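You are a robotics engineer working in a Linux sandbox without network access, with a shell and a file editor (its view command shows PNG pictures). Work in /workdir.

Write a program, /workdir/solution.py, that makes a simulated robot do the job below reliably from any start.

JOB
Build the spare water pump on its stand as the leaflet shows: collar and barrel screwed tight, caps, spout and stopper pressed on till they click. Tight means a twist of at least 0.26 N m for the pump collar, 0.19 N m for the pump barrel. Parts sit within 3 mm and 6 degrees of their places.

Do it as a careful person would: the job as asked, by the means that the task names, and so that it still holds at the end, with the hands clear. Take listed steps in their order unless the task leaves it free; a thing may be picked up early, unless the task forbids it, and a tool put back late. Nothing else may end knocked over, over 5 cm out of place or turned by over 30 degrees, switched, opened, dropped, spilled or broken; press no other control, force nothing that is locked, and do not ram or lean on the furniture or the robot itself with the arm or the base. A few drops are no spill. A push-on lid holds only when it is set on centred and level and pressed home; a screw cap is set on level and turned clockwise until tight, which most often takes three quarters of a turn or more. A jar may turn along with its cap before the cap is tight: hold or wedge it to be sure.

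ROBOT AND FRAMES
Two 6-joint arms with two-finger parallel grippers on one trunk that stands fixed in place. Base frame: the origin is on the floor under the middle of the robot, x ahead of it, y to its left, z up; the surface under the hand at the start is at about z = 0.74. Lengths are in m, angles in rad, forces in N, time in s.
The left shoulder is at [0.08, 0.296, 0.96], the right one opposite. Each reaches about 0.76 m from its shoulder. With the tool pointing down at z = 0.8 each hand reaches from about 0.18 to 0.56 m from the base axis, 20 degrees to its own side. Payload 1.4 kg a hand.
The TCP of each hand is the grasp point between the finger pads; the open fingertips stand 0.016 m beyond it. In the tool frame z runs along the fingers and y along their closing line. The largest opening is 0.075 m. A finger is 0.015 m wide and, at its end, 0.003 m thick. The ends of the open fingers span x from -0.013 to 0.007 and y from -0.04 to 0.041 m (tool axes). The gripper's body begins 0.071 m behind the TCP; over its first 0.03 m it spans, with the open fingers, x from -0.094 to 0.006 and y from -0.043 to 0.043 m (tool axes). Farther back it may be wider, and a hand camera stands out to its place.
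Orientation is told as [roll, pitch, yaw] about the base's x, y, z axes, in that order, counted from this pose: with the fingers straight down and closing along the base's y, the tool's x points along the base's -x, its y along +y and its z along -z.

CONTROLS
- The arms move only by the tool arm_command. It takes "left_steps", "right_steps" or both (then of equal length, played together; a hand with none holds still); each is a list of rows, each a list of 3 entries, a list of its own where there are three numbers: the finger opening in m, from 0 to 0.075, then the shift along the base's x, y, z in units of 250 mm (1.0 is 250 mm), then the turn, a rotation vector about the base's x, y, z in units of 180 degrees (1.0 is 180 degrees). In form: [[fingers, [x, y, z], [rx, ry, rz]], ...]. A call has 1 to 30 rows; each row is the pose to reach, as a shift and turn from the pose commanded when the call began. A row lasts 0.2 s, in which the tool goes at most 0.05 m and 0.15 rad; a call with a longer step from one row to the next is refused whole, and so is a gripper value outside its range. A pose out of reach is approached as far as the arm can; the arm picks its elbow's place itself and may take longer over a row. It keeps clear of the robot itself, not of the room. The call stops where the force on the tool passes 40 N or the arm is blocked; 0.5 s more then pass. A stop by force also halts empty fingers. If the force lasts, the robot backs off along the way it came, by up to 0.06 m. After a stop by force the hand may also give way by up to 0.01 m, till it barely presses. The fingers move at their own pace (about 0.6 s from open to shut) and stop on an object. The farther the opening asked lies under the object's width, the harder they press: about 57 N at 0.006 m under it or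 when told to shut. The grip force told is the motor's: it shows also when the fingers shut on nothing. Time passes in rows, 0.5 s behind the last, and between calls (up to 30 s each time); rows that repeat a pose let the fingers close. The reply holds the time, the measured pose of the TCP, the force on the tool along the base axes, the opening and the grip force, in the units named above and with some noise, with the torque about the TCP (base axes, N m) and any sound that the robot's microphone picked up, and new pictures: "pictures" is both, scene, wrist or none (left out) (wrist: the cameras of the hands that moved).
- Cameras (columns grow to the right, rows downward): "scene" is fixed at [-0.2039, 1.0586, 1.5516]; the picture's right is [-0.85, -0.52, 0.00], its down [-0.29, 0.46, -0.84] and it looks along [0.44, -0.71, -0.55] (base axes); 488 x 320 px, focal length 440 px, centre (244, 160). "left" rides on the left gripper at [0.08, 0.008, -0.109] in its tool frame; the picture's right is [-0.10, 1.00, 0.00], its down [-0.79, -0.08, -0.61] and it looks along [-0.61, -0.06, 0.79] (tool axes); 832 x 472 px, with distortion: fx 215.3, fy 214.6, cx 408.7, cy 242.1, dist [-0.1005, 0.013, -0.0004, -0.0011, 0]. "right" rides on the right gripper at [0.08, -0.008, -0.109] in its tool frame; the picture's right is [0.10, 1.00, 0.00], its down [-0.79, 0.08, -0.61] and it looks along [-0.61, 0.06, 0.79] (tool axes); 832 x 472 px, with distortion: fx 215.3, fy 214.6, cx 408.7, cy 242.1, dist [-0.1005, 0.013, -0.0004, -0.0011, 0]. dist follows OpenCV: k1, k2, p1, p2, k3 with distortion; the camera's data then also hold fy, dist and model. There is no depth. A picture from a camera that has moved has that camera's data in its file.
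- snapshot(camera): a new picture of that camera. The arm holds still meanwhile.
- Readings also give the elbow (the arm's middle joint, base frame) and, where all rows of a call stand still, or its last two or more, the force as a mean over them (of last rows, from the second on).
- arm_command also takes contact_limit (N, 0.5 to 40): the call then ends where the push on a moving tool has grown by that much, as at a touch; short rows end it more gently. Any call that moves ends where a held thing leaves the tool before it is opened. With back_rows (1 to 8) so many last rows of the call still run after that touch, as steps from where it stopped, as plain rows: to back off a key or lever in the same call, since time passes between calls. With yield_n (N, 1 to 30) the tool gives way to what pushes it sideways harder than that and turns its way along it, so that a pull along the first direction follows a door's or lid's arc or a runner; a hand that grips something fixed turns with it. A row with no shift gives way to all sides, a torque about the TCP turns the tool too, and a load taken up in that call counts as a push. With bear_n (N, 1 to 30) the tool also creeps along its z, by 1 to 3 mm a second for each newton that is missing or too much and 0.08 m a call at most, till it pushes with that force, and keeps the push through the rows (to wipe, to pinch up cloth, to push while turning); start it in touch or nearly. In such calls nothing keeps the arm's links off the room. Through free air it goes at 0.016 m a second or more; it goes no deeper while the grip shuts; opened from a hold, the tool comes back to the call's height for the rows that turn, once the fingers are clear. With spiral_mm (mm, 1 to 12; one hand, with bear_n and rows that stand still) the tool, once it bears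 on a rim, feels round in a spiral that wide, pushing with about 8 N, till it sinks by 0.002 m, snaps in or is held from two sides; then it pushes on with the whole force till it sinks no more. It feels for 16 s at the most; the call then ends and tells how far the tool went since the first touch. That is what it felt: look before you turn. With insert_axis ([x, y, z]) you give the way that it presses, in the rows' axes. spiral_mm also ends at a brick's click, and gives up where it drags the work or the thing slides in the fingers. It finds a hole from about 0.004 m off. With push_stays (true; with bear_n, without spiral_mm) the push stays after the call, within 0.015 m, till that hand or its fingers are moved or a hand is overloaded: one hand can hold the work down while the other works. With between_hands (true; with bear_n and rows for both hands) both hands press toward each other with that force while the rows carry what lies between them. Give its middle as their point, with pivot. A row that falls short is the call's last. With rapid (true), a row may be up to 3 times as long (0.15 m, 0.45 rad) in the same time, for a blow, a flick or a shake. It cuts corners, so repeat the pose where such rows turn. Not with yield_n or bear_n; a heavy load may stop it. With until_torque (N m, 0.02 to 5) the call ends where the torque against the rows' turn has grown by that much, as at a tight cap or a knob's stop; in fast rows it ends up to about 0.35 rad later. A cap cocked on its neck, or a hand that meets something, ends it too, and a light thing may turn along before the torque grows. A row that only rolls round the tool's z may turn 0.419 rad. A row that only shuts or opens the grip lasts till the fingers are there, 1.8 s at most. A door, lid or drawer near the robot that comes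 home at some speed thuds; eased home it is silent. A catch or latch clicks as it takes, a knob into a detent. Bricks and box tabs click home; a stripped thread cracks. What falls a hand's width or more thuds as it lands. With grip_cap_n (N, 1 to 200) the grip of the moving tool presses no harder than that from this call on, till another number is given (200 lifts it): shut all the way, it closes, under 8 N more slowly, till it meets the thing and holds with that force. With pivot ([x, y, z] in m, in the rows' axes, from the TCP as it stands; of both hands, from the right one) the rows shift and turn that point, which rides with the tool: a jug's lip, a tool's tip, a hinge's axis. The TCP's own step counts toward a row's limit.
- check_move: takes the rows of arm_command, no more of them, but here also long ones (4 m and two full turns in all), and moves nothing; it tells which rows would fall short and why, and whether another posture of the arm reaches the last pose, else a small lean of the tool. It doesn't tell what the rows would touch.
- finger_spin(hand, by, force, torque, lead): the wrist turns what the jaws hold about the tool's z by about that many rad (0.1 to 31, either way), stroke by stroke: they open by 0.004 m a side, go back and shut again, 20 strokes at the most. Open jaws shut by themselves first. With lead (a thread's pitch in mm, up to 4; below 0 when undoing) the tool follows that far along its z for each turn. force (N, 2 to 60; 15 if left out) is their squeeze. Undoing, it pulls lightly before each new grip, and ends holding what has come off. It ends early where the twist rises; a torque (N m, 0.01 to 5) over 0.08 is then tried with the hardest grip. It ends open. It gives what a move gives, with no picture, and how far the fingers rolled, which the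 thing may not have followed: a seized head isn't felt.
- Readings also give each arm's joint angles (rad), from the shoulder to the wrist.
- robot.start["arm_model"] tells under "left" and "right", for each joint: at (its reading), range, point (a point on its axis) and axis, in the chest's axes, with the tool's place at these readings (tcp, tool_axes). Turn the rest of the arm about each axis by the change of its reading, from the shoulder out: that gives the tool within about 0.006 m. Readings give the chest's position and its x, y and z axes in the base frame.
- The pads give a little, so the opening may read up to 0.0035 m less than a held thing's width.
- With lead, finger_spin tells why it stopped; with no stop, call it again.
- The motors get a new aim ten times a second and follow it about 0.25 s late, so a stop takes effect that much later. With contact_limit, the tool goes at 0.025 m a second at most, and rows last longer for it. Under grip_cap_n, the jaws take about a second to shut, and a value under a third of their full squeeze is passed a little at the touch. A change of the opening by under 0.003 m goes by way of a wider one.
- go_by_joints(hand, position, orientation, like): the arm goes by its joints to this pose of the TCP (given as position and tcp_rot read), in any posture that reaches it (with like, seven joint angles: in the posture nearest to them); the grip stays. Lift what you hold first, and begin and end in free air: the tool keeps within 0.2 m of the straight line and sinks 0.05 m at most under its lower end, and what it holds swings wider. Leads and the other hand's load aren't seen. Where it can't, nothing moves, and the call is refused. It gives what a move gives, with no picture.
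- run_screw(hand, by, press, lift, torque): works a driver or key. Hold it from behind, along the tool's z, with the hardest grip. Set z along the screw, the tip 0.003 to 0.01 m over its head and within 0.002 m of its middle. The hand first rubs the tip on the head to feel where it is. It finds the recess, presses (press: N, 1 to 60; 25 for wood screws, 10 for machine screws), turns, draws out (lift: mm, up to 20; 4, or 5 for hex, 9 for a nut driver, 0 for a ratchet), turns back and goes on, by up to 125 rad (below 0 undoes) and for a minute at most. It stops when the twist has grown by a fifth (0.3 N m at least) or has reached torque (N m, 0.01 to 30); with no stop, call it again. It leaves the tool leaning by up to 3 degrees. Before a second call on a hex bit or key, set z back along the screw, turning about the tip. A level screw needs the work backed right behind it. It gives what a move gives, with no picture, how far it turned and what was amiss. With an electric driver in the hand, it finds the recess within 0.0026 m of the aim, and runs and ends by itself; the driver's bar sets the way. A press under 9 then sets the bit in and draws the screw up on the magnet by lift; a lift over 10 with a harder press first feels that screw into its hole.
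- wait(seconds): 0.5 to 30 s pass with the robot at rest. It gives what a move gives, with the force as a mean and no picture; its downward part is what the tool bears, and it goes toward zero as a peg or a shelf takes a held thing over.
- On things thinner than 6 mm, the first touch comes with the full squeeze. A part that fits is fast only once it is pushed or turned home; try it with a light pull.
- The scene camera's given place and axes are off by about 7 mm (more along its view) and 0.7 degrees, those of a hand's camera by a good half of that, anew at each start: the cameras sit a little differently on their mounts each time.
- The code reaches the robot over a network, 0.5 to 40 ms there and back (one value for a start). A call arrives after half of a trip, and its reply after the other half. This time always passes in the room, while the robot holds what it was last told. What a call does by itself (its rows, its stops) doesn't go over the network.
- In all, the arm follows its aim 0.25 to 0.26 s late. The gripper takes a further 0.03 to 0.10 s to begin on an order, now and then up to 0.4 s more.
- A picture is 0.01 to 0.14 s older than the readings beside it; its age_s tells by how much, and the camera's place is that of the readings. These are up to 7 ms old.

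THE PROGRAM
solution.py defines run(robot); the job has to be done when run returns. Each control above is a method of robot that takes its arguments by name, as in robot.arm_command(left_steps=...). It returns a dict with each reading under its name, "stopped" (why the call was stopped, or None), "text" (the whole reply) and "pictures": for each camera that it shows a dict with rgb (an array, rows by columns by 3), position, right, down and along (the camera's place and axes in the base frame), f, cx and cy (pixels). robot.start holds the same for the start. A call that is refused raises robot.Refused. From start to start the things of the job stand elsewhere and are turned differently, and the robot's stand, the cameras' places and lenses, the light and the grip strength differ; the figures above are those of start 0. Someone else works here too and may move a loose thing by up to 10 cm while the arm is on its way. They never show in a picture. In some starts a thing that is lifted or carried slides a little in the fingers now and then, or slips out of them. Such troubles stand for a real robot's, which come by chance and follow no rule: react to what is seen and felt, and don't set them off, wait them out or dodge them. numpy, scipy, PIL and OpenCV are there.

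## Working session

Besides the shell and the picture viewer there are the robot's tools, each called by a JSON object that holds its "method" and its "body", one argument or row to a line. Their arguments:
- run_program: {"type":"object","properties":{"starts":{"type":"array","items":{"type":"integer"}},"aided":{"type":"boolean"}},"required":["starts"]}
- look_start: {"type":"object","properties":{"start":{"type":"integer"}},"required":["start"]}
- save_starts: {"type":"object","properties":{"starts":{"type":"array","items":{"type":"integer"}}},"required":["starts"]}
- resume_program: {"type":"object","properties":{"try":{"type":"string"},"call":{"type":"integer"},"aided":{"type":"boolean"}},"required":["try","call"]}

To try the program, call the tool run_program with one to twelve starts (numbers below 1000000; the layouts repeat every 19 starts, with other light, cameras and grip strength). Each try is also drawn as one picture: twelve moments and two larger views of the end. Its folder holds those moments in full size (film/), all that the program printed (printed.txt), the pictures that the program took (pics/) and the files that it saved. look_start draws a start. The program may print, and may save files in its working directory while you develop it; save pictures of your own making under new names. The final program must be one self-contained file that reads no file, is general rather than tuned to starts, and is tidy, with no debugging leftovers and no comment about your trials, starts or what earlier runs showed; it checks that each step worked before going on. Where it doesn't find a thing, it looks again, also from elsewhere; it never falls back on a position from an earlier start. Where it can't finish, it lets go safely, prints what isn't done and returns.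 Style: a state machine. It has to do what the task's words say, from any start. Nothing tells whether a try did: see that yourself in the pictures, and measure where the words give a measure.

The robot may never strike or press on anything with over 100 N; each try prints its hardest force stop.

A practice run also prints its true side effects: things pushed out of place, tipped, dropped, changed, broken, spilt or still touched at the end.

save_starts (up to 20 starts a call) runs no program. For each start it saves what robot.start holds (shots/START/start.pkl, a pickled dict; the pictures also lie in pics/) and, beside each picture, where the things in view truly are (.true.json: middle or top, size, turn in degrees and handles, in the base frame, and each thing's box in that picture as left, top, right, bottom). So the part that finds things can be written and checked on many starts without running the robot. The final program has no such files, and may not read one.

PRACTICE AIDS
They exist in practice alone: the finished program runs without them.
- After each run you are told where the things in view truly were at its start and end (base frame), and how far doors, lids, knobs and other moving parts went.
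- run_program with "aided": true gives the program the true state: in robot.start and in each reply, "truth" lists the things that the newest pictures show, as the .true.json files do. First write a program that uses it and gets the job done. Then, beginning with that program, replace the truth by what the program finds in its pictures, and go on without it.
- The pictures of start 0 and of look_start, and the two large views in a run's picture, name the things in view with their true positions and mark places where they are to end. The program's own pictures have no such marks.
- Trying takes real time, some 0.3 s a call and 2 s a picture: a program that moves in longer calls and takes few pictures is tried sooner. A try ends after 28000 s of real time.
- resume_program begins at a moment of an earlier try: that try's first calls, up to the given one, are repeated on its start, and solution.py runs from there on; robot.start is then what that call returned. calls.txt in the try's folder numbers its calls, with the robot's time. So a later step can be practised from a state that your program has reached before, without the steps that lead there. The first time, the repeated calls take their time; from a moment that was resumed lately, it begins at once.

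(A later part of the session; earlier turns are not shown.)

```bash
cd /workdir; ls; wc -l src/*; cat src/10_geometry* src/20_parts*
```

```text
ck
dev
old
pics
runs
shots
solution.py
src
start0
tab.py
v
ver
   229 src/10_geometry.py
   113 src/20_parts.py
   361 src/30_vision.py
   241 src/35_search.py
   116 src/40_arm.py
   369 src/50_hand.py
   450 src/60_plan.py
   413 src/70_job.py
  2292 total
import copy
import functools
import heapq
import itertools
import os
import re
from collections import Counter, namedtuple

for _name in ("OMP_NUM_THREADS", "OPENBLAS_NUM_THREADS"):
    os.environ.setdefault(_name, "1")

import cv2
import numpy as np
from scipy.spatial import ConvexHull, cKDTree

MM = 0.001
DEG = np.pi / 180
UP = np.array([0.0, 0.0, 1.0])


# ---------------------------------------------------------------- poses

def turn(w):
    return cv2.Rodrigues(np.asarray(w, float))[0]


def rotvec(R):
    w = np.array([R[2, 1] - R[1, 2], R[0, 2] - R[2, 0], R[1, 0] - R[0, 1]]) / 2
    sine, cosine = np.linalg.norm(w), (np.trace(R) - 1) / 2
    if cosine < -0.99:
        return cv2.Rodrigues(np.ascontiguousarray(R))[0].ravel()
    return w * np.arctan2(sine, cosine) / max(sine, 1e-12)


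def pose(R=None, t=(0, 0, 0)):
    T = np.eye(4)
    if R is not None:
        T[:3, :3] = R
    T[:3, 3] = t
    return T


def shift(x=0.0, y=0.0, z=0.0):
    return pose(t=(x, y, z))


def lifted(T, height):
    return shift(z=height) @ T


def inverse(T):
    return pose(T[:3, :3].T, -T[:3, :3].T @ T[:3, 3])


def carry(T, points):
    return np.asarray(points, float) @ T[:3, :3].T + T[:3, 3]


def about(point, w):
    """The motion that turns by the rotation vector w about a point."""
    R = turn(w)
    return pose(R, point - R @ point)


def unit(v):
    return v / np.maximum(np.linalg.norm(v, axis=-1, keepdims=True), 1e-12)


def swing(a, b):
    """The shortest rotation vector that takes direction a to direction b."""
    w = np.cross(a, b)
    return unit(w) * np.arctan2(np.linalg.norm(w), np.dot(a, b))


def wrap(angle):
    return (angle + np.pi) % (2 * np.pi) - np.pi


def heading(v):
    return np.arctan2(v[1], v[0])


def tilt(T):
    return np.arccos(np.clip(T[2, 2], -1, 1))


def adjoint(T):
    """Takes a small motion (shift, turn) in the frame T to the base frame."""
    A = np.zeros((6, 6))
    A[:3, :3] = A[3:, 3:] = T[:3, :3]
    A[:3, 3:] = np.cross(T[:3, 3], T[:3, :3].T).T
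    return A


def grid(xs, ys, z=0.0):
    return np.stack(np.meshgrid(xs, ys, [z], indexing="ij"), -1)[:, :, 0]


def ramp(value, zero, one):
    return np.clip((value - zero) / (one - zero), 0, 1)


def hand_axes(yaw, pitch=0.0, roll=0.0):
    """Tool axes in the robot's roll, pitch and yaw; a negative pitch points the fingers ahead."""
    return turn([0, 0, yaw]) @ turn([0, pitch, 0]) @ turn([roll, 0, 0]) @ np.diag([-1.0, 1, -1])


# ---------------------------------------------------------------- solids

class Lathe:
    """A turned solid. The profile (r, z in mm) runs outward along the foot, up, and back in."""

    def __init__(self, profile, place=None, rims=True, tint=None):
        self.corners = np.array(profile, float) * MM
        self.sides = np.roll(self.corners, -1, 0) - self.corners
        self.normals = unit(self.sides[:, ::-1] * [1, -1])
        self.place = np.eye(4) if place is None else place
        self.rims, self.tint = rims, tint
        r, z = self.corners.T
        self.hull = carry(self.place, [(x * r.max(), y * r.max(), h) for x in (-1, 1) for y in (-1, 1)
                                       for h in (z.min(), z.max())])

    def skin(self, step):
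        """Points all over the surface that doesn't face the axis."""
        rings = np.vstack([corner + np.linspace(0, 1, int(np.linalg.norm(side) / step) + 2)[:, None] * side
                           for corner, side, normal in zip(self.corners, self.sides, self.normals) if normal[0] > -0.5])
        return carry(self.place, [(r * np.cos(a), r * np.sin(a), z) for r, z in np.unique(rings.round(6), axis=0)
                                  for a in np.linspace(0, 2 * np.pi, 4 * int(1.6 * r / step + 2), endpoint=False)])

    def contour(self, eye, step):
        """Points, tangents and outward directions of the edges seen from eye, unhidden or not."""
        eye = carry(inverse(self.place), eye)
        reach, bearing = np.hypot(eye[0], eye[1]) + 1e-9, heading(eye)
        found = [np.zeros((0, 7))]
        for i, (r, z) in enumerate(self.corners):
            before, after = self.normals[i - 1], self.normals[i]
            bend = np.arctan2(before[0] * after[1] - before[1] * after[0], before @ after)
            if self.rims and r > 0.1 * MM and bend > 0.05:
                a = np.linspace(0, 2 * np.pi, max(12, int(2 * np.pi * r / step)), endpoint=False)
                seen = [n[0] * (reach * np.cos(a - bearing) - r) + n[1] * (eye[2] - z) > 0
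                        for n in (before, after)]
                crease = seen[0] & seen[1] & (bend > 1.2) & (before[0] + after[0] < 0)
                out = before + after
                rows = np.column_stack([a, r + 0 * a, z + 0 * a, 0 * a, 0 * a, out[0] + 0 * a,
                                        np.where(crease, 0, out[1])])
                found.append(rows[(seen[0] != seen[1]) | crease])
            count = int(round(np.linalg.norm(self.sides[i]) / step))
            if after[0] > 0.1 and count:
                cosine = (after[0] * r + after[1] * (z - eye[2])) / (after[0] * reach)
                if abs(cosine) < 1:
                    line = self.corners[i] + (np.arange(count)[:, None] + 0.5) / count * self.sides[i]
                    for a in (bearing + np.arccos(cosine), bearing - np.arccos(cosine)):
                        found.append(np.column_stack([np.full(count, a), line,
                                                      np.tile([*self.sides[i], *after], (count, 1))]))
        rows = np.vstack(found)
        radial = np.column_stack([np.cos(rows[:, 0]), np.sin(rows[:, 0]), 0 * rows[:, 0]])
        points, along, out = (radial * rows[:, k:k + 1] + UP * rows[:, k + 1:k + 2] for k in (1, 3, 5))
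        along = np.where(along.any(1)[:, None], unit(along), np.cross(UP, radial))
        R = self.place[:3, :3]
        return carry(self.place, points), along @ R.T, out @ R.T

    def hit(self, start, way):
        """How far each ray goes before it meets the surface."""
        p, d = carry(inverse(self.place), start), way @ self.place[:3, :3]
        dd, pd, pp = ((u[:, :2] * v[:, :2]).sum(1)[:, None] for u, v in ((d, d), (p, d), (p, p)))
        (r, z), (dr, dz) = self.corners.T, self.sides.T
        with np.errstate(all="ignore"):
            level = (z - p[:, 2:]) / d[:, 2:]
            radius = np.sqrt(dd * level ** 2 + 2 * pd * level + pp)
            hits = [np.where((dz == 0) & ((radius - r) * (radius - r - dr) < 0), level, np.inf)]
            u, w = r + dr / dz * (p[:, 2:] - z), dr / dz * d[:, 2:]
            a, b = dd - w * w, pd - u * w
            root = np.sqrt(b * b - a * (pp - u * u))
            for t in ((-b - root) / a, (-b + root) / a):
                share = (p[:, 2:] + t * d[:, 2:] - z) / dz
                hits.append(np.where((share > 0) & (share < 1) & (r + dr / 2 > 0), t, np.inf))
        hits = np.hstack(hits)
        return np.where(hits > 0.6 * MM, hits, np.inf).min(1)


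class Block:
    """A convex solid given by its corners in mm. If lengthwise, its cuts across z make no outline."""

    def __init__(self, corners, tint=None, spacing=1, lengthwise=False):
        self.hull = np.array(corners, float) * MM
        hull = ConvexHull(self.hull)
        self.planes, self.tint, self.spacing = hull.equations, tint, spacing
        self.triangles = self.hull[hull.simplices]
        self.edges = [(np.delete(hull.simplices[i], k), i, j) for i, row in enumerate(hull.neighbors)
                      for k, j in enumerate(row) if i < j]
        if lengthwise:
            self.edges = [edge for edge in self.edges if np.ptp(self.hull[edge[0], 2]) or self.hull[edge[0][0], 2] > 0]

    def skin(self, step):
        points = []
        for triangle in self.triangles:
            lengths = np.linalg.norm(triangle - np.roll(triangle, 1, 0), axis=1)
            a, b, c = np.roll(triangle, 2 - lengths.argmax(), 0)
            u, v = np.meshgrid(*[np.linspace(0, 1, int(np.linalg.norm(end - a) / step / self.spacing) + 2)
                                 for end in (b, c)])
            points.append(a + u[u + v < 1.001, None] * (b - a) + v[u + v < 1.001, None] * (c - a))
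        return np.unique(np.vstack(points).round(3), axis=0)

    def contour(self, eye, step):
        seen = self.planes[:, :3] @ eye + self.planes[:, 3] > 0
        found = [np.zeros((0, 9))]
        for ends, i, j in self.edges:
            a, b = self.hull[ends]
            count = int(np.linalg.norm(b - a) / step / self.spacing)
            if seen[i] != seen[j] and count:
                line = a + (np.arange(count)[:, None] + 0.5) / count * (b - a)
                out = self.planes[i, :3] + self.planes[j, :3]
                found.append(np.hstack([line, np.tile([*unit(b - a), *out], (count, 1))]))
        return np.split(np.vstack(found), 3, axis=1)

    def hit(self, start, way):
        outside, rate = start @ self.planes[:, :3].T + self.planes[:, 3], way @ self.planes[:, :3].T
        t = -outside / np.where(np.abs(rate) < 1e-9, 1e-9, rate)
        enter = np.where(rate <= -1e-9, t, 0).max(1)
        leave = np.where(rate > -1e-9, t, np.inf).min(1)
        return np.where(leave > enter + 0.6 * MM, enter, np.inf)


def pipe(path, radius):
    """Short cylinders along a path (mm)."""
    path = np.array(path, float)
    return [Lathe([(0, 0), (radius, 0), (radius, length), (0, length)],
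                  pose(turn(swing(UP, unit(b - a))), a * MM), rims=False)
            for a, b in zip(path, path[1:]) for length in [np.linalg.norm(b - a)]]


# ---------------------------------------------------------------- the kit

TABLE, BOARD_TOP = 0.740, 0.749
LIGHT, DARK, BLUE = (0.33, 0.33, 0.33), (-0.33, -0.33, -0.33), (-0.7, 0.0, 0.8)
SPOUT_SOCKET, VENT_SOCKET = shift(0, -39.5 * MM, 13.6 * MM), shift(0, 37.8 * MM, 13.6 * MM)

# A finger's cuts across the tool's z: z, back edge, inner face, outer face.
FINGER = ((15.9, -5, 0.3, 2.7), (-12, -32.3, 0.7, 7.8), (-36, -59.2, 1.5, 17.5), (-50, -78, 1.5, 24))


def cup(radius, height, hole=0.0, floor=0.0, chamfer=1.2):
    """A round part with a chamfered top, and a hole that goes down to `floor`."""
    inside = [(hole, height), (hole, floor), (0, floor)] if hole else [(0, height)]
    outside = [(0, 0), (radius, 0), (radius, height - chamfer), (radius - chamfer, height)]
    return [(hole, 0)] + outside[1:] + inside[:1] if hole and not floor else outside + inside


def spout_solids():
    """The spout stands on its plug and points along -y."""
    bend = [(9.7 * np.cos(a), 49 + 9.7 * np.sin(a)) for a in np.linspace(0, np.pi / 2, 4)]
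    path = [(0, 0, 27)] + [(0, y - 9.7, z) for y, z in bend] + [(0, -60.6 - y, z) for y, z in bend[::-1]]
    return pipe(path + [(0, -70.3, 44)], 5.1) + [
        Lathe([(0, 0), (5, 0), (5, 13.3), (8, 13.3), (8, 27), (0, 27)]),
        Lathe([(0, 30.5), (6.5, 30.5), (6.5, 44), (0, 44)], shift(0, -70.3 * MM), tint=BLUE)]


def box(x, y, z, **options):
    return Block([(i, j, k) for i in x for j in y for k in z], **options)


@functools.lru_cache(64)
def finger_solids(gap, levels=FINGER[:3]):
    """Both fingers in the tool's frame."""
    return [Block([(x, side * (gap / 2 / MM + y), z) for z, back, inner, outer in pair
                   for x, y in ((6, inner), (6, outer), (back, inner), (back + 0.6 * (outer - 2.7), 0.86 * outer))],
                  lengthwise=True)
            for side in (1, -1) for pair in zip(levels, levels[1:])]


@functools.lru_cache(64)
def hand_solids(gap):
    """What lies behind the fingers: their roots, the rack, the gripper's body, the wrist and the camera."""
    width = max(46, gap / 2 / MM + 26)
    return finger_solids(gap, FINGER[2:]) + [
        box((-84, 6), (-width, width), (-72, -50)), box((-94, 6), (-43, 43), (-102, -71)),
        box((-76, -12), (-32, 32), (-190, -102)), 
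        Block([(x, y, z) for x, z in ((99, -95), (113, -114), (80, -145), (58, -122)) for y in (-30, 30)]),
        box((-12, 65), (-20, 20), (-135, -100))]


@functools.lru_cache(16)
def hand_skin(gap):
    return np.vstack([solid.skin(12 * MM) for solid in finger_solids(gap) + hand_solids(gap)])


BOARD_SIZE, PLATE = np.array([409.5, 159.0]) * MM, np.array([69.6, 59.3, 11]) * MM
BOARD = [box((-409.5, 409.5), (-159, 159), (-0.4, 0), spacing=2)]
HOLDERS = [Lathe(cup(radius, height), shift(x * MM, y * MM))
           for x, y, radius, height in ((-330.5, 90.1, 13, 30), (320.6, -29.3, 9, 11.5),
                                        (240.3, 0.2, 10.6, 16.4), (240.3, -70, 8, 30))]
NEIGHBOUR = (0.48, 0.2)    # in the board's frame; beyond this corner the bench holds other equipment
SPOUT_HOLDER = shift(240.3 * MM, 0.2 * MM, 3 * MM)
LEAFLET = [Block([(x, y, z) for x in (-210.5, 210.5) for y, z in ((-96.3, 4), (54.8, 265.4), (96.3, 4))], spacing=2.5)]

# Redness and blueness against the board; the other parts are white or grey.
HUES = {"stand": (-0.17, 0.28), "seal": (0.67, -0.7), "pin": (1.11, -0.08), "plunger": (-0.49, 0.51),
        "valve cap": (-0.53, -0.34), "push cap": (-0.17, 0.45), "stopper": (0.28, -0.97)}
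SHAPES = {
    "stand": ([Lathe([(19, 11), (24, 11), (24, 63.1), (30.2, 63.1), (30.2, 66.1), (24.1, 66.1), (24.1, 89), (23, 90), (19, 90)]),
               box((-69.6, 69.6), (-59.3, 59.3), (0, 11), tint=DARK, spacing=1.5)], (-0.5, 0.1, 0.7)),
    "seal": ([Lathe([(12.7, 0), (18, 0), (18, 8.8), (23.7, 8.8), (23.7, 10.8), (12.7, 10.8)])], (0.8, 0.0, -0.7)),
    "tube": ([Lathe([(0, 0), (7.6, 0), (7.6, 70), (13.6, 70), (13.6, 73.5), (10.6, 73.5), (10.6, 83.5), (7.3, 83.5), (7.3, 74), (0, 74)])], LIGHT),
    "pin": ([Lathe(cup(6.5, 18, chamfer=1.2))], (0.9, -0.5, -0.4)),
    "spring": ([Lathe(cup(16.3, 34.3, 14.4, chamfer=0.4))], LIGHT),
    "bellows": ([Lathe([(18, 0), (20.1, 0), (20.1, 37.9), (18.3, 39.7), (0, 39.7), (0, 37), (18, 37)])], LIGHT),
    "plunger": ([Lathe([(20.5, 0), (23.5, 0), (23.5, 8.8), (16.8, 8.8), (16.8, 39.2), (16.2, 39.8), (0, 39.8), (0, 6.5), (20.5, 6.5)])], BLUE),
    "collar": ([Lathe([(25, 0), (28.5, 0), (28.5, 19.5), (27.7, 20.3), (23.8, 20.3), (23.8, 28.9), (23.2, 29.5), (20.9, 29.5), (20.9, 19.4), (8.1, 19.4), (8.1, 16.4), (25, 16.4)]),
                Lathe(cup(8.5, 20, 5.4, 2, 0.5), SPOUT_SOCKET), Lathe(cup(6.9, 20, 3.8, 2, 0.5), VENT_SOCKET)], LIGHT),
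    "valve cap": ([Lathe([(11, 0), (13.4, 0), (13.4, 21.9), (12.4, 22.9), (2.2, 22.9), (2.2, 19), (11, 19)])], (-0.7, 0.9, -0.2)),
    "barrel": ([Lathe([(25, 0), (27.6, 0), (27.6, 48.5), (26.1, 50), (17.4, 50), (17.4, 46.5), (25, 46.5)])], LIGHT),
    "push cap": ([Lathe([(17.2, 0), (21.5, 0), (21.5, 13), (18, 16.6), (0, 16.6), (0, 10), (17.2, 10)])], (-0.6, -0.4, 1.0)),
    "spout": (spout_solids(), LIGHT),
    "stopper": ([Lathe([(0, 0), (3.3, 0), (3.3, 8.7), (6.8, 8.7), (6.8, 22.2), (5, 24), (0, 24)])], (0.5, 0.4, -0.9)),
}


class Step(namedtuple("Step", "name joint host seat mouth grip width early slack")):
    """One step of the leaflet. Heights are those of the part's foot over the stand's foot.

    The part goes onto its `host`, touches the pump first at `mouth` and ends at `seat`. The pads take it
    `grip` over its foot, where it is `width` wide, and let it go `early` over its seat. Within `slack` of
    that height it is past every ledge that could hold it up."""


STEPS = {name: Step(name, joint, host, *np.array(sizes) * MM) for name, joint, host, *sizes in (
    ("stand", "stood", None, 0, 0, 81, 48.2, 0, 0),
    ("seal", "laid", "stand", 82, 90, 12, 47.4, 4, 2.5),
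    ("collar", "screwed", "stand", 77, 93, 12, 57, 6, 5),
    ("tube", "laid", "collar", 27, 96.4, 82, 21.2, 0, 7),
    ("pin", "laid", "tube", 101, 110.5, 15, 13, 3, 4),
    ("valve cap", "pressed", "tube", 101, 119, 17, 26.8, 0, 6),
    ("spring", "laid", "valve cap", 97, 124, 29, 32.6, 0, 8),
    ("bellows", "laid", "collar", 97, 131.3, 31, 40.2, 0, 6),
    ("plunger", "laid", "bellows", 130, 136.7, 31, 33.6, 0, 4),
    ("barrel", "screwed", "collar", 97, 170, 38, 55.2, 6, 2.4),
    ("push cap", "pressed", "plunger", 160, 170, 9, 43, 0, 6),
    ("spout", "pressed", "collar", 98, 110.6, 41, 10.2, 0, 7),
    ("stopper", "pressed", "collar", 102, 110, 18, 13.6, 0, 5))}
SOCKETS = {"spout": SPOUT_SOCKET, "stopper": VENT_SOCKET}
SPOUT_BEND = np.array([0, -6, 57.5]) * MM
PITCH, PAD = 3 * MM, 11 * MM
```

```bash
cd /workdir; cat src/70_job*
```

```text
# ---------------------------------------------------------------- the job

class Job:
    """The state machine. Each state is a method that returns the next state, or None at the end.

    survey -> plan -> (arrange -> slide) -> pick -> deliver -> set_down or fit -> (screw) -> check -> plan ... finish
    A setback in any state leads through recover back to plan; too many of them lead to give_up."""

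    # Arm, place, yaw and pitch of the views that together cover the bench.
    SURVEY = ((1, (0.32, -0.28, 0.95), 0, 0), (1, (0.40, -0.28, 0.96), 0, -0.5), (0, (0.38, 0.10, 0.97), -0.3, -0.5),
              (0, (0.40, 0.40, 0.96), 0.1, -0.5), (0, (0.32, 0.42, 0.95), 0, 0), (1, (0.38, -0.02, 0.97), 0.3, -0.5))
    TIGHT, PATIENCE = 0.3, 18

    def __init__(self, robot):
        self.cell = Cell(robot)
        self.planner, self.todo = Planner(self.cell), list(self.cell.parts.values())
        self.attempts, self.strokes, self.cleared = Counter(), Counter(), set()
        self.errand = self.leg = self.turner = self.lookout = None
        self.slid = self.resisted = self.blocked = False
        self.searches = self.misfits = 0

    def run(self):
        state = self.survey
        while state:
            try:
                state = state()
            except Exception as trouble:
                print(f"Setback: {trouble}.")
                state = self.recover if self.patient() else self.give_up

    def patient(self):
        """Count an attempt at the present step; tells whether another is allowed."""
        self.attempts[len(self.todo)] += 1
        return self.attempts[len(self.todo)] <= self.PATIENCE

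    # ---- states

    def survey(self):
        cell, start = self.cell, self.cell.robot.start
        cell.board.put(None, board_guess([arm.view(start) for arm in cell.arms], [cell.hands()] * 2), doubt(40, 1, 0.05, 5))
        cell.take_stock([(arm, cell.readings, start) for arm in cell.arms] + self.tour(0))
        return self.plan

    def search(self):
        """Look over the bench again, each time from other places, and closely where the next part was last."""
        cell, self.searches = self.cell, self.searches + 1
        for arm in cell.arms:
            self.park(arm)
        shots = self.tour(self.searches)
        for arm in () if self.holder() else cell.arms:
            self.park(cell.other(arm))
            self.watch(arm, self.todo[0].place(), [], arm.camera.place())
            shots.append(self.shot(arm))
        cell.take_stock(shots)
        for part in cell.stand, self.todo[0]:
            if not part.known:
                self.attempts[len(self.todo)] += 3
                raise Setback(f"the {part.name} wasn't found")
        return self.plan

    def plan(self):
        """Decide what comes next. A part that has come unclicked is to be done again."""
        cell = self.cell
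        if self.holder():
            return self.deliver if cell.stand.known else self.search
        self.todo = [part for part in cell.parts.values()
                     if part in self.todo or STEPS[part.name].joint == "pressed" and part not in cell.clicked]
        if not self.todo:
            return self.finish
        part = self.todo[0]
        if not (part.known and cell.stand.known) or not self.searches and len(cell.things()) < len(STEPS) + 2:
            return self.search
        if not self.patient():
            return self.give_up
        for arm in cell.arms:
            self.park(arm)
        if part is cell.stand:
            return self.arrange
        if part.parent is cell.stand and STEPS[part.name].joint == "screwed" and self.seated(part, 0.009):
            return self.screw
        for later in self.planner.hemmed(self.todo) if part.name == "tube" else ():
            self.errand = functools.partial(self.planner.aside, later)
            if later not in self.cleared and self.errand().cost < np.inf:
                self.cleared.add(later)
                return self.pick
        prices = self.planner.spin_prices(cell.stand.pose()) if part.name == "collar" else None
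        self.errand = functools.partial(self.planner.route, part, prices)
        return self.pick

    def arrange(self):
        """Leave the stand where it is if the arms can work on it; otherwise clear a lane and slide it nearer."""
        planner = self.planner
        for place, blockers in [] if self.slid or planner.workable() else planner.berths()[:30]:
            self.leg = planner.shove(place)
            if self.leg.cost < np.inf and not blockers:
                return self.slide
            if self.leg.cost < np.inf:
                self.errand = functools.partial(planner.aside, blockers[0], planner.lane(place))
                if self.errand().cost < np.inf:
                    return self.pick
        self.todo.pop(0)
        return self.plan

    def slide(self):
        """Take most of the stand's weight, and slide it over the board."""
        arm, end = self.leg.start.arm, self.leg.end
        self.take(self.leg.start)
        arm.move(0.016 * UP)
        arm.go(arm.line(arm.aim, lifted(arm.aim_for(end.tool()), 0.016), 0.006))
        arm.straight(lifted(arm.pose(), end.tool()[2, 3] - arm.pose()[2, 3]))
        self.slid = True
        self.let_go(end, self.cell.board, doubt(3, 0.3, 0.1, 3))
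        self.cell.see(arm, [self.cell.stand])
        return self.plan

    def pick(self):
        start = self.errand().start
        if start is None:
            return self.unblock
        self.take(start)
        self.misfits = 0
        start.arm.move(start.site.way)
        self.cell.inspect(start.arm)
        return self.deliver

    def unblock(self):
        """No arm can take the part: look for it anew, and if that is no help, take a neighbour away."""
        part, self.blocked = self.todo[0], not self.blocked
        distances = {other: np.linalg.norm(other.place() - part.place()) for other in self.cell.loose()
                     if other not in (part, self.cell.stand) and other.name != "spout"}
        for other in () if self.blocked else sorted(distances, key=distances.get):
            self.errand = functools.partial(self.planner.aside, other)
            if distances[other] < 0.12 and self.errand().cost < np.inf:
                return self.pick
        self.cell.lose(part)
        part.misses.append(part.local[:3, 3])
        raise Setback(f"no way was found to move the {part.name}")

    def deliver(self):
        """Choose the way on for the part as it really sits in the fingers. One that won't go in is taken anew."""
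        part = self.holder().held
        ways = [self.errand, functools.partial(self.planner.aside, part)]
        for way in reversed(ways) if self.misfits > 2 and part.name != "spout" else ways:
            self.leg = way()
            if self.leg.cost < np.inf:
                return self.fit if self.leg.end.site.seat else self.set_down
        raise Setback(f"there is no place for the {part.name}")

    def set_down(self):
        end = self.leg.end
        arm, part = end.arm, end.site.part
        self.park(self.cell.other(arm))
        self.travel(arm, end.gate())
        self.cell.inspect(arm)
        arm.settle(lifted(end.tool(), 0.006), tries=1)
        arm.glide(lifted(end.tool(), -0.004))
        self.let_go(end, self.cell.board, doubt(1.5, 0.3, 0.1, 3))
        self.cell.see(arm, [part])
        return self.plan

    def fit(self):
        """Line the part up over its seat with both cameras, lower it, and press it if it's one that clicks."""
        cell, end = self.cell, self.leg.end
        arm, part, step = end.arm, end.site.part, STEPS[end.site.part.name]
        mouth, self.misfits = step.mouth - step.seat - step.early, self.misfits + 1
        if part.name in SOCKETS:
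            cell.belief.loosen(cell.parts[step.host], doubt(0.3, 0.2, 0.2, 1.5))
        self.park(cell.other(arm))
        self.travel(arm, end.gate())
        cell.inspect(arm, self.hosts(part))
        work = [carry(lifted(end.tool(), height), hand_skin(round(end.opening, 2))) for height in (0, 0.04)]
        self.watch(cell.other(arm), carry(end.target(), mouth * UP), work,
                   arm.camera.place() if self.misfits % 2 else self.lookout)
        self.line_up(end, mouth + 0.003)
        if not (self.lower(end) and (step.joint != "pressed" or self.press(end))):
            raise Setback(f"the {part.name} doesn't go in")
        self.let_go(end, cell.stand, doubt(1.5, 2.5, 1.5, 2), step.early if step.joint == "laid" else 0)
        self.turner, self.resisted = None, False
        return self.check

    def screw(self):
        """One clockwise stroke. The part is tight when it resists, and after a fresh grip resists harder at once."""
        cell, part = self.cell, self.todo[0]
        self.strokes[part] += 1
        if self.strokes[part] > 40:
            return self.give_up
        _, stance, sweep = self.planner.stroke(part)
        arm = stance.arm
        if arm is self.turner:
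            back = heading((stance.tool() @ inverse(arm.pose()))[:, 0])
            arm.move(self.planner.rise(part))
            arm.go(self.circle(arm, lifted(stance.tool(), self.planner.rise(part)[2]),
                               np.linspace(-((back + 0.8) % (2 * np.pi) - 0.8), 0, 26)))
            cell.find_spin(arm, part)
        else:
            self.come_over(stance, cell.find_spin)
        self.turner = None
        self.close_on(stance)
        before, pace = arm.pose(), 3 * DEG if self.resisted else 6 * DEG
        aims = self.circle(arm, lifted(before, -0.01), -np.arange(pace, min(sweep, 29.5 * pace), pace))
        aims[0][:3, :3] = turn(-pace * UP) @ arm.aim[:3, :3]
        stop = arm.call(aims, until_torque=self.TIGHT + 0.15 * self.resisted)
        turned = (1 - heading((arm.pose() @ inverse(before))[:, 0])) % (2 * np.pi) - 1
        part.local = lifted(part.local, -PITCH * turned / (2 * np.pi)) @ pose(turn(-turned * UP))
        cell.belief.loosen(part, doubt(0.3, 0.7, 0.3, 3))
        arm.relax()
        arm.release(stance.opening)
        resisted, self.resisted, self.turner = self.resisted, "torque" in (stop or ""), arm
        if stop and not self.resisted:
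            raise Setback(f"the {arm.side} arm was stopped: {stop}")
        if resisted and self.resisted and turned < 20 * DEG:
            arm.move(0.035 * UP)
            self.turner = None
            return functools.partial(self.check, tight=True)
        return self.screw

    def check(self, tight=False):
        """See that the part sits where it belongs; if not, it is planned for again."""
        cell, part = self.cell, self.todo[0]
        step, shown = STEPS[part.name], []
        for arm in cell.arms:
            if np.linalg.norm(arm.camera.place() - part.place()) < 0.42:
                shown.append(cell.see(arm, self.hosts(part) + [part]).get(part))
        scores = [score for score in shown if score is not None]
        if scores and max(scores) < part.least:
            cell.lose(part)
            raise Setback(f"the {part.name} isn't on the pump")
        if step.joint == "screwed" and not tight:
            return self.plan
        if not self.seated(part, 0.003 if tight else max(step.slack, 0.003)):
            raise Setback(f"the {part.name} doesn't sit right")
        seat = inverse(cell.stand.pose()) @ cell.seat(part)
        part.put(cell.stand, pose(turn(heading(part.local[:, 0]) * UP), (seat + part.local)[:3, 3] / 2),
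                 doubt(0.3, 0.4, 0.3, 1))
        print(f"The {part.name} is in place.")
        self.todo.pop(0)
        return self.plan

    def recover(self):
        """Stop pressing and back away upward."""
        self.turner = None
        for arm in self.cell.arms:
            if arm.held is self.cell.stand:
                self.cell.lose(arm.held)
            rise = 0.035 if arm.free is None else arm.free - arm.read[2, 3]
            if rise > 0.008 or not (arm.held or arm.opening):
                arm.relax()
                if not arm.held:
                    arm.release(arm.gap + 0.014)
                arm.move(max(rise, 0) * UP)
        return self.plan

    def give_up(self):
        """Put down what is held, clear the hands, and tell what is left to do."""
        steps = [functools.partial(self.park, arm) for arm in self.cell.arms]
        for step in [self.put_away, self.put_away] + steps:
            try:
                step()
            except Exception as trouble:
                print(f"Setback: {trouble}.")
        print("Not done: " + (", ".join(part.name for part in self.todo) or "clearing the hands") + ".")

    def finish(self):
        for arm in self.cell.arms:
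            self.park(arm)
        print("The pump is built.")

    # ---- moves that the states share

    def holder(self):
        return next((arm for arm in self.cell.arms if arm.held), None)

    def hosts(self, part):
        """The parts by which the seat is found in a picture."""
        return list(dict.fromkeys([self.cell.stand, self.cell.parts[STEPS[part.name].host]]))

    def seated(self, part, over):
        """Whether a part has clicked on the right way round, or else is centred, level and less than `over` too high."""
        offset = inverse(self.cell.seat(part)) @ part.pose()
        if STEPS[part.name].joint == "pressed":
            return part in self.cell.clicked and (part.round or abs(heading(offset[:, 0])) < 4.5 * DEG)
        return np.hypot(*offset[:2, 3]) < 3 * MM and -3 * MM < offset[2, 3] < over and tilt(offset) < 5.5 * DEG

    def travel(self, arm, goal):
        transit = Transit(self.cell, arm)
        path = transit.path(goal)
        if not path:
            raise Setback(f"the {arm.side} arm has no clear way")
        transit.go(path)

    def park(self, arm):
        if np.abs(arm.joints() - arm.home).max() > 0.15:
            self.travel(arm, arm.error.correct(arm.kinematics.forward(arm.home))[0])

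    def tour(self, round_):
        """Pictures of the whole bench; later rounds are taken from a little aside."""
        shots, aside = [], min(round_, 1) * 0.035 * (turn(2.4 * round_ * UP)[:, 0] * [0.5, 1.5, 0] + 0.6 * UP)
        for index, place, yaw, pitch in self.SURVEY:
            arm = self.cell.arms[index]
            arm.opening = arm.opening if arm.held else Arm.OPEN
            transit = Transit(self.cell, arm)
            transit.go(transit.path(pose(hand_axes(yaw, pitch), place + aside), (1,)) or [])
            shots.append(self.shot(arm))
        return shots

    def shot(self, arm):
        return arm, self.cell.readings, self.cell.robot.snapshot(camera=arm.side)

    def come_over(self, stance, look):
        """Bring the hand over a part and see exactly where it is."""
        arm, part = stance.arm, stance.site.part
        self.park(self.cell.other(arm))
        arm.opening, expected = stance.opening, part.local
        self.travel(arm, stance.gate())
        for _ in range(2):
            before = inverse(arm.pose()) @ stance.tool()
            look(arm, part)
            moved = inverse(expected) @ part.local
            if np.linalg.norm(moved[:3, 3]) > 0.012 or moved.trace() < 3.97:
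                raise Setback(f"the {part.name} stands otherwise than it seemed")
            change = np.linalg.norm((inverse(arm.pose()) @ stance.tool() - before)[:3, 3])
            arm.settle(stance.gate(), tries=1)
            if change < 0.003:
                break

    def close_on(self, stance):
        arm, step = stance.arm, STEPS[stance.site.part.name]
        arm.settle(stance.tool(), 1.1 * MM, 4)
        arm.grip(0, grip_cap_n=30 if step.joint == "laid" else 50)
        if not -4.5 * MM < arm.gap - step.width < 2 * MM:
            raise Setback(f"the fingers didn't close on the {step.name}")

    def take(self, stance):
        self.come_over(stance, self.cell.examine)
        self.planner.spurned[stance.arm, id(stance.hold)] += 1
        self.close_on(stance)
        stance.arm.hold(stance.site.part, carry(stance.spin @ stance.hold, PAD * UP))

    def let_go(self, stance, parent, sigma, drop=0):
        """Leave the held part standing at the stance's site, and draw the hand back."""
        arm, part = stance.arm, stance.arm.held
        arm.relax(0.004 * (part in self.cell.clicked))
        now, target = (inverse(parent.pose()) @ T for T in (part.pose(), stance.target()))
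        axes = turn(heading(now[:3, :3] @ target[0, :3]) * UP) @ target[:3, :3]
        part.put(parent, pose(axes, (*now[:2, 3], target[2, 3] - drop)), sigma)
        arm.held = None
        arm.release(stance.opening)
        arm.move(min(stance.site.way[2], 0.045) * UP)

    def put_away(self):
        if self.holder():
            self.leg = self.planner.aside(self.holder().held)
            if self.leg.end:
                self.set_down()

    def watch(self, arm, point, avoid, partner):
        """Send an arm to look at a point, clear of some point clouds and from another side than `partner`."""
        lookouts = self.planner.lookouts(arm, point, avoid, partner)
        arm.opening = Arm.NARROW
        transit = Transit(self.cell, arm)
        transit.go(next(filter(None, (transit.path(goal, (1,)) for goal in lookouts[:9])), []))
        self.lookout = arm.camera.place()

    def line_up(self, stance, height):
        """Bring the held part to rest over its seat, until new pictures show no offset."""
        cell, arm, part = self.cell, stance.arm, stance.arm.held
        for attempt in range(4):
            for eye in (cell.other(arm), arm)[:1 + bool(attempt)]:
                cell.see(eye, self.hosts(part) + [part])
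            offset = (inverse(stance.target()) @ part.pose())[:3, 3] - height * UP
            if np.hypot(*offset[:2]) > 0.25 * MM or abs(offset[2]) > 2 * MM:
                arm.settle(lifted(stance.tool(), height), 0.3 * MM, 3 if attempt else 2)
            if attempt and np.hypot(*offset[:2]) < 1.2 * MM:
                return

    def lower(self, stance):
        """Let the part down in short stages; where it stands on an edge, rock it about. Tells if it got down."""
        arm, part, step, rocked = stance.arm, stance.arm.held, STEPS[stance.arm.held.name], 0

        def height():
            return (inverse(stance.target()) @ part.pose())[2, 3]

        while height() > (3.5 if step.joint == "pressed" else 1.2) * MM and part not in self.cell.clicked:
            before = height()
            if rocked:
                arm.rock(lifted(stance.tool(), before - 0.005), rocked * 1.3 * MM)
            else:
                arm.glide(lifted(stance.tool(), max(before - 0.009, -0.004)))
            rocked = 0 if height() < before - 1.5 * MM else rocked + 1
            if rocked > (1 if height() < step.slack else 4):
                return height() < step.slack
        return True

    def press(self, stance):
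        """Push harder and harder until the part clicks."""
        arm = stance.arm
        force = arm.force[2]
        for depth in np.arange(0.008, 0.05, 0.005):
            if arm.held in self.cell.clicked or arm.force[2] - force > 28:
                break
            arm.glide(lifted(stance.tool(), -depth), 0.4, 5)
        return arm.held in self.cell.clicked

    def circle(self, arm, tool, angles):
        """Aims that turn a pose of the tool about the pump's axis."""
        stand = self.cell.stand.pose()
        return [arm.aim_for(about(stand[:3, 3], angle * stand[:3, 2]) @ tool) for angle in angles]


def run(robot):
    Job(robot).run()
```

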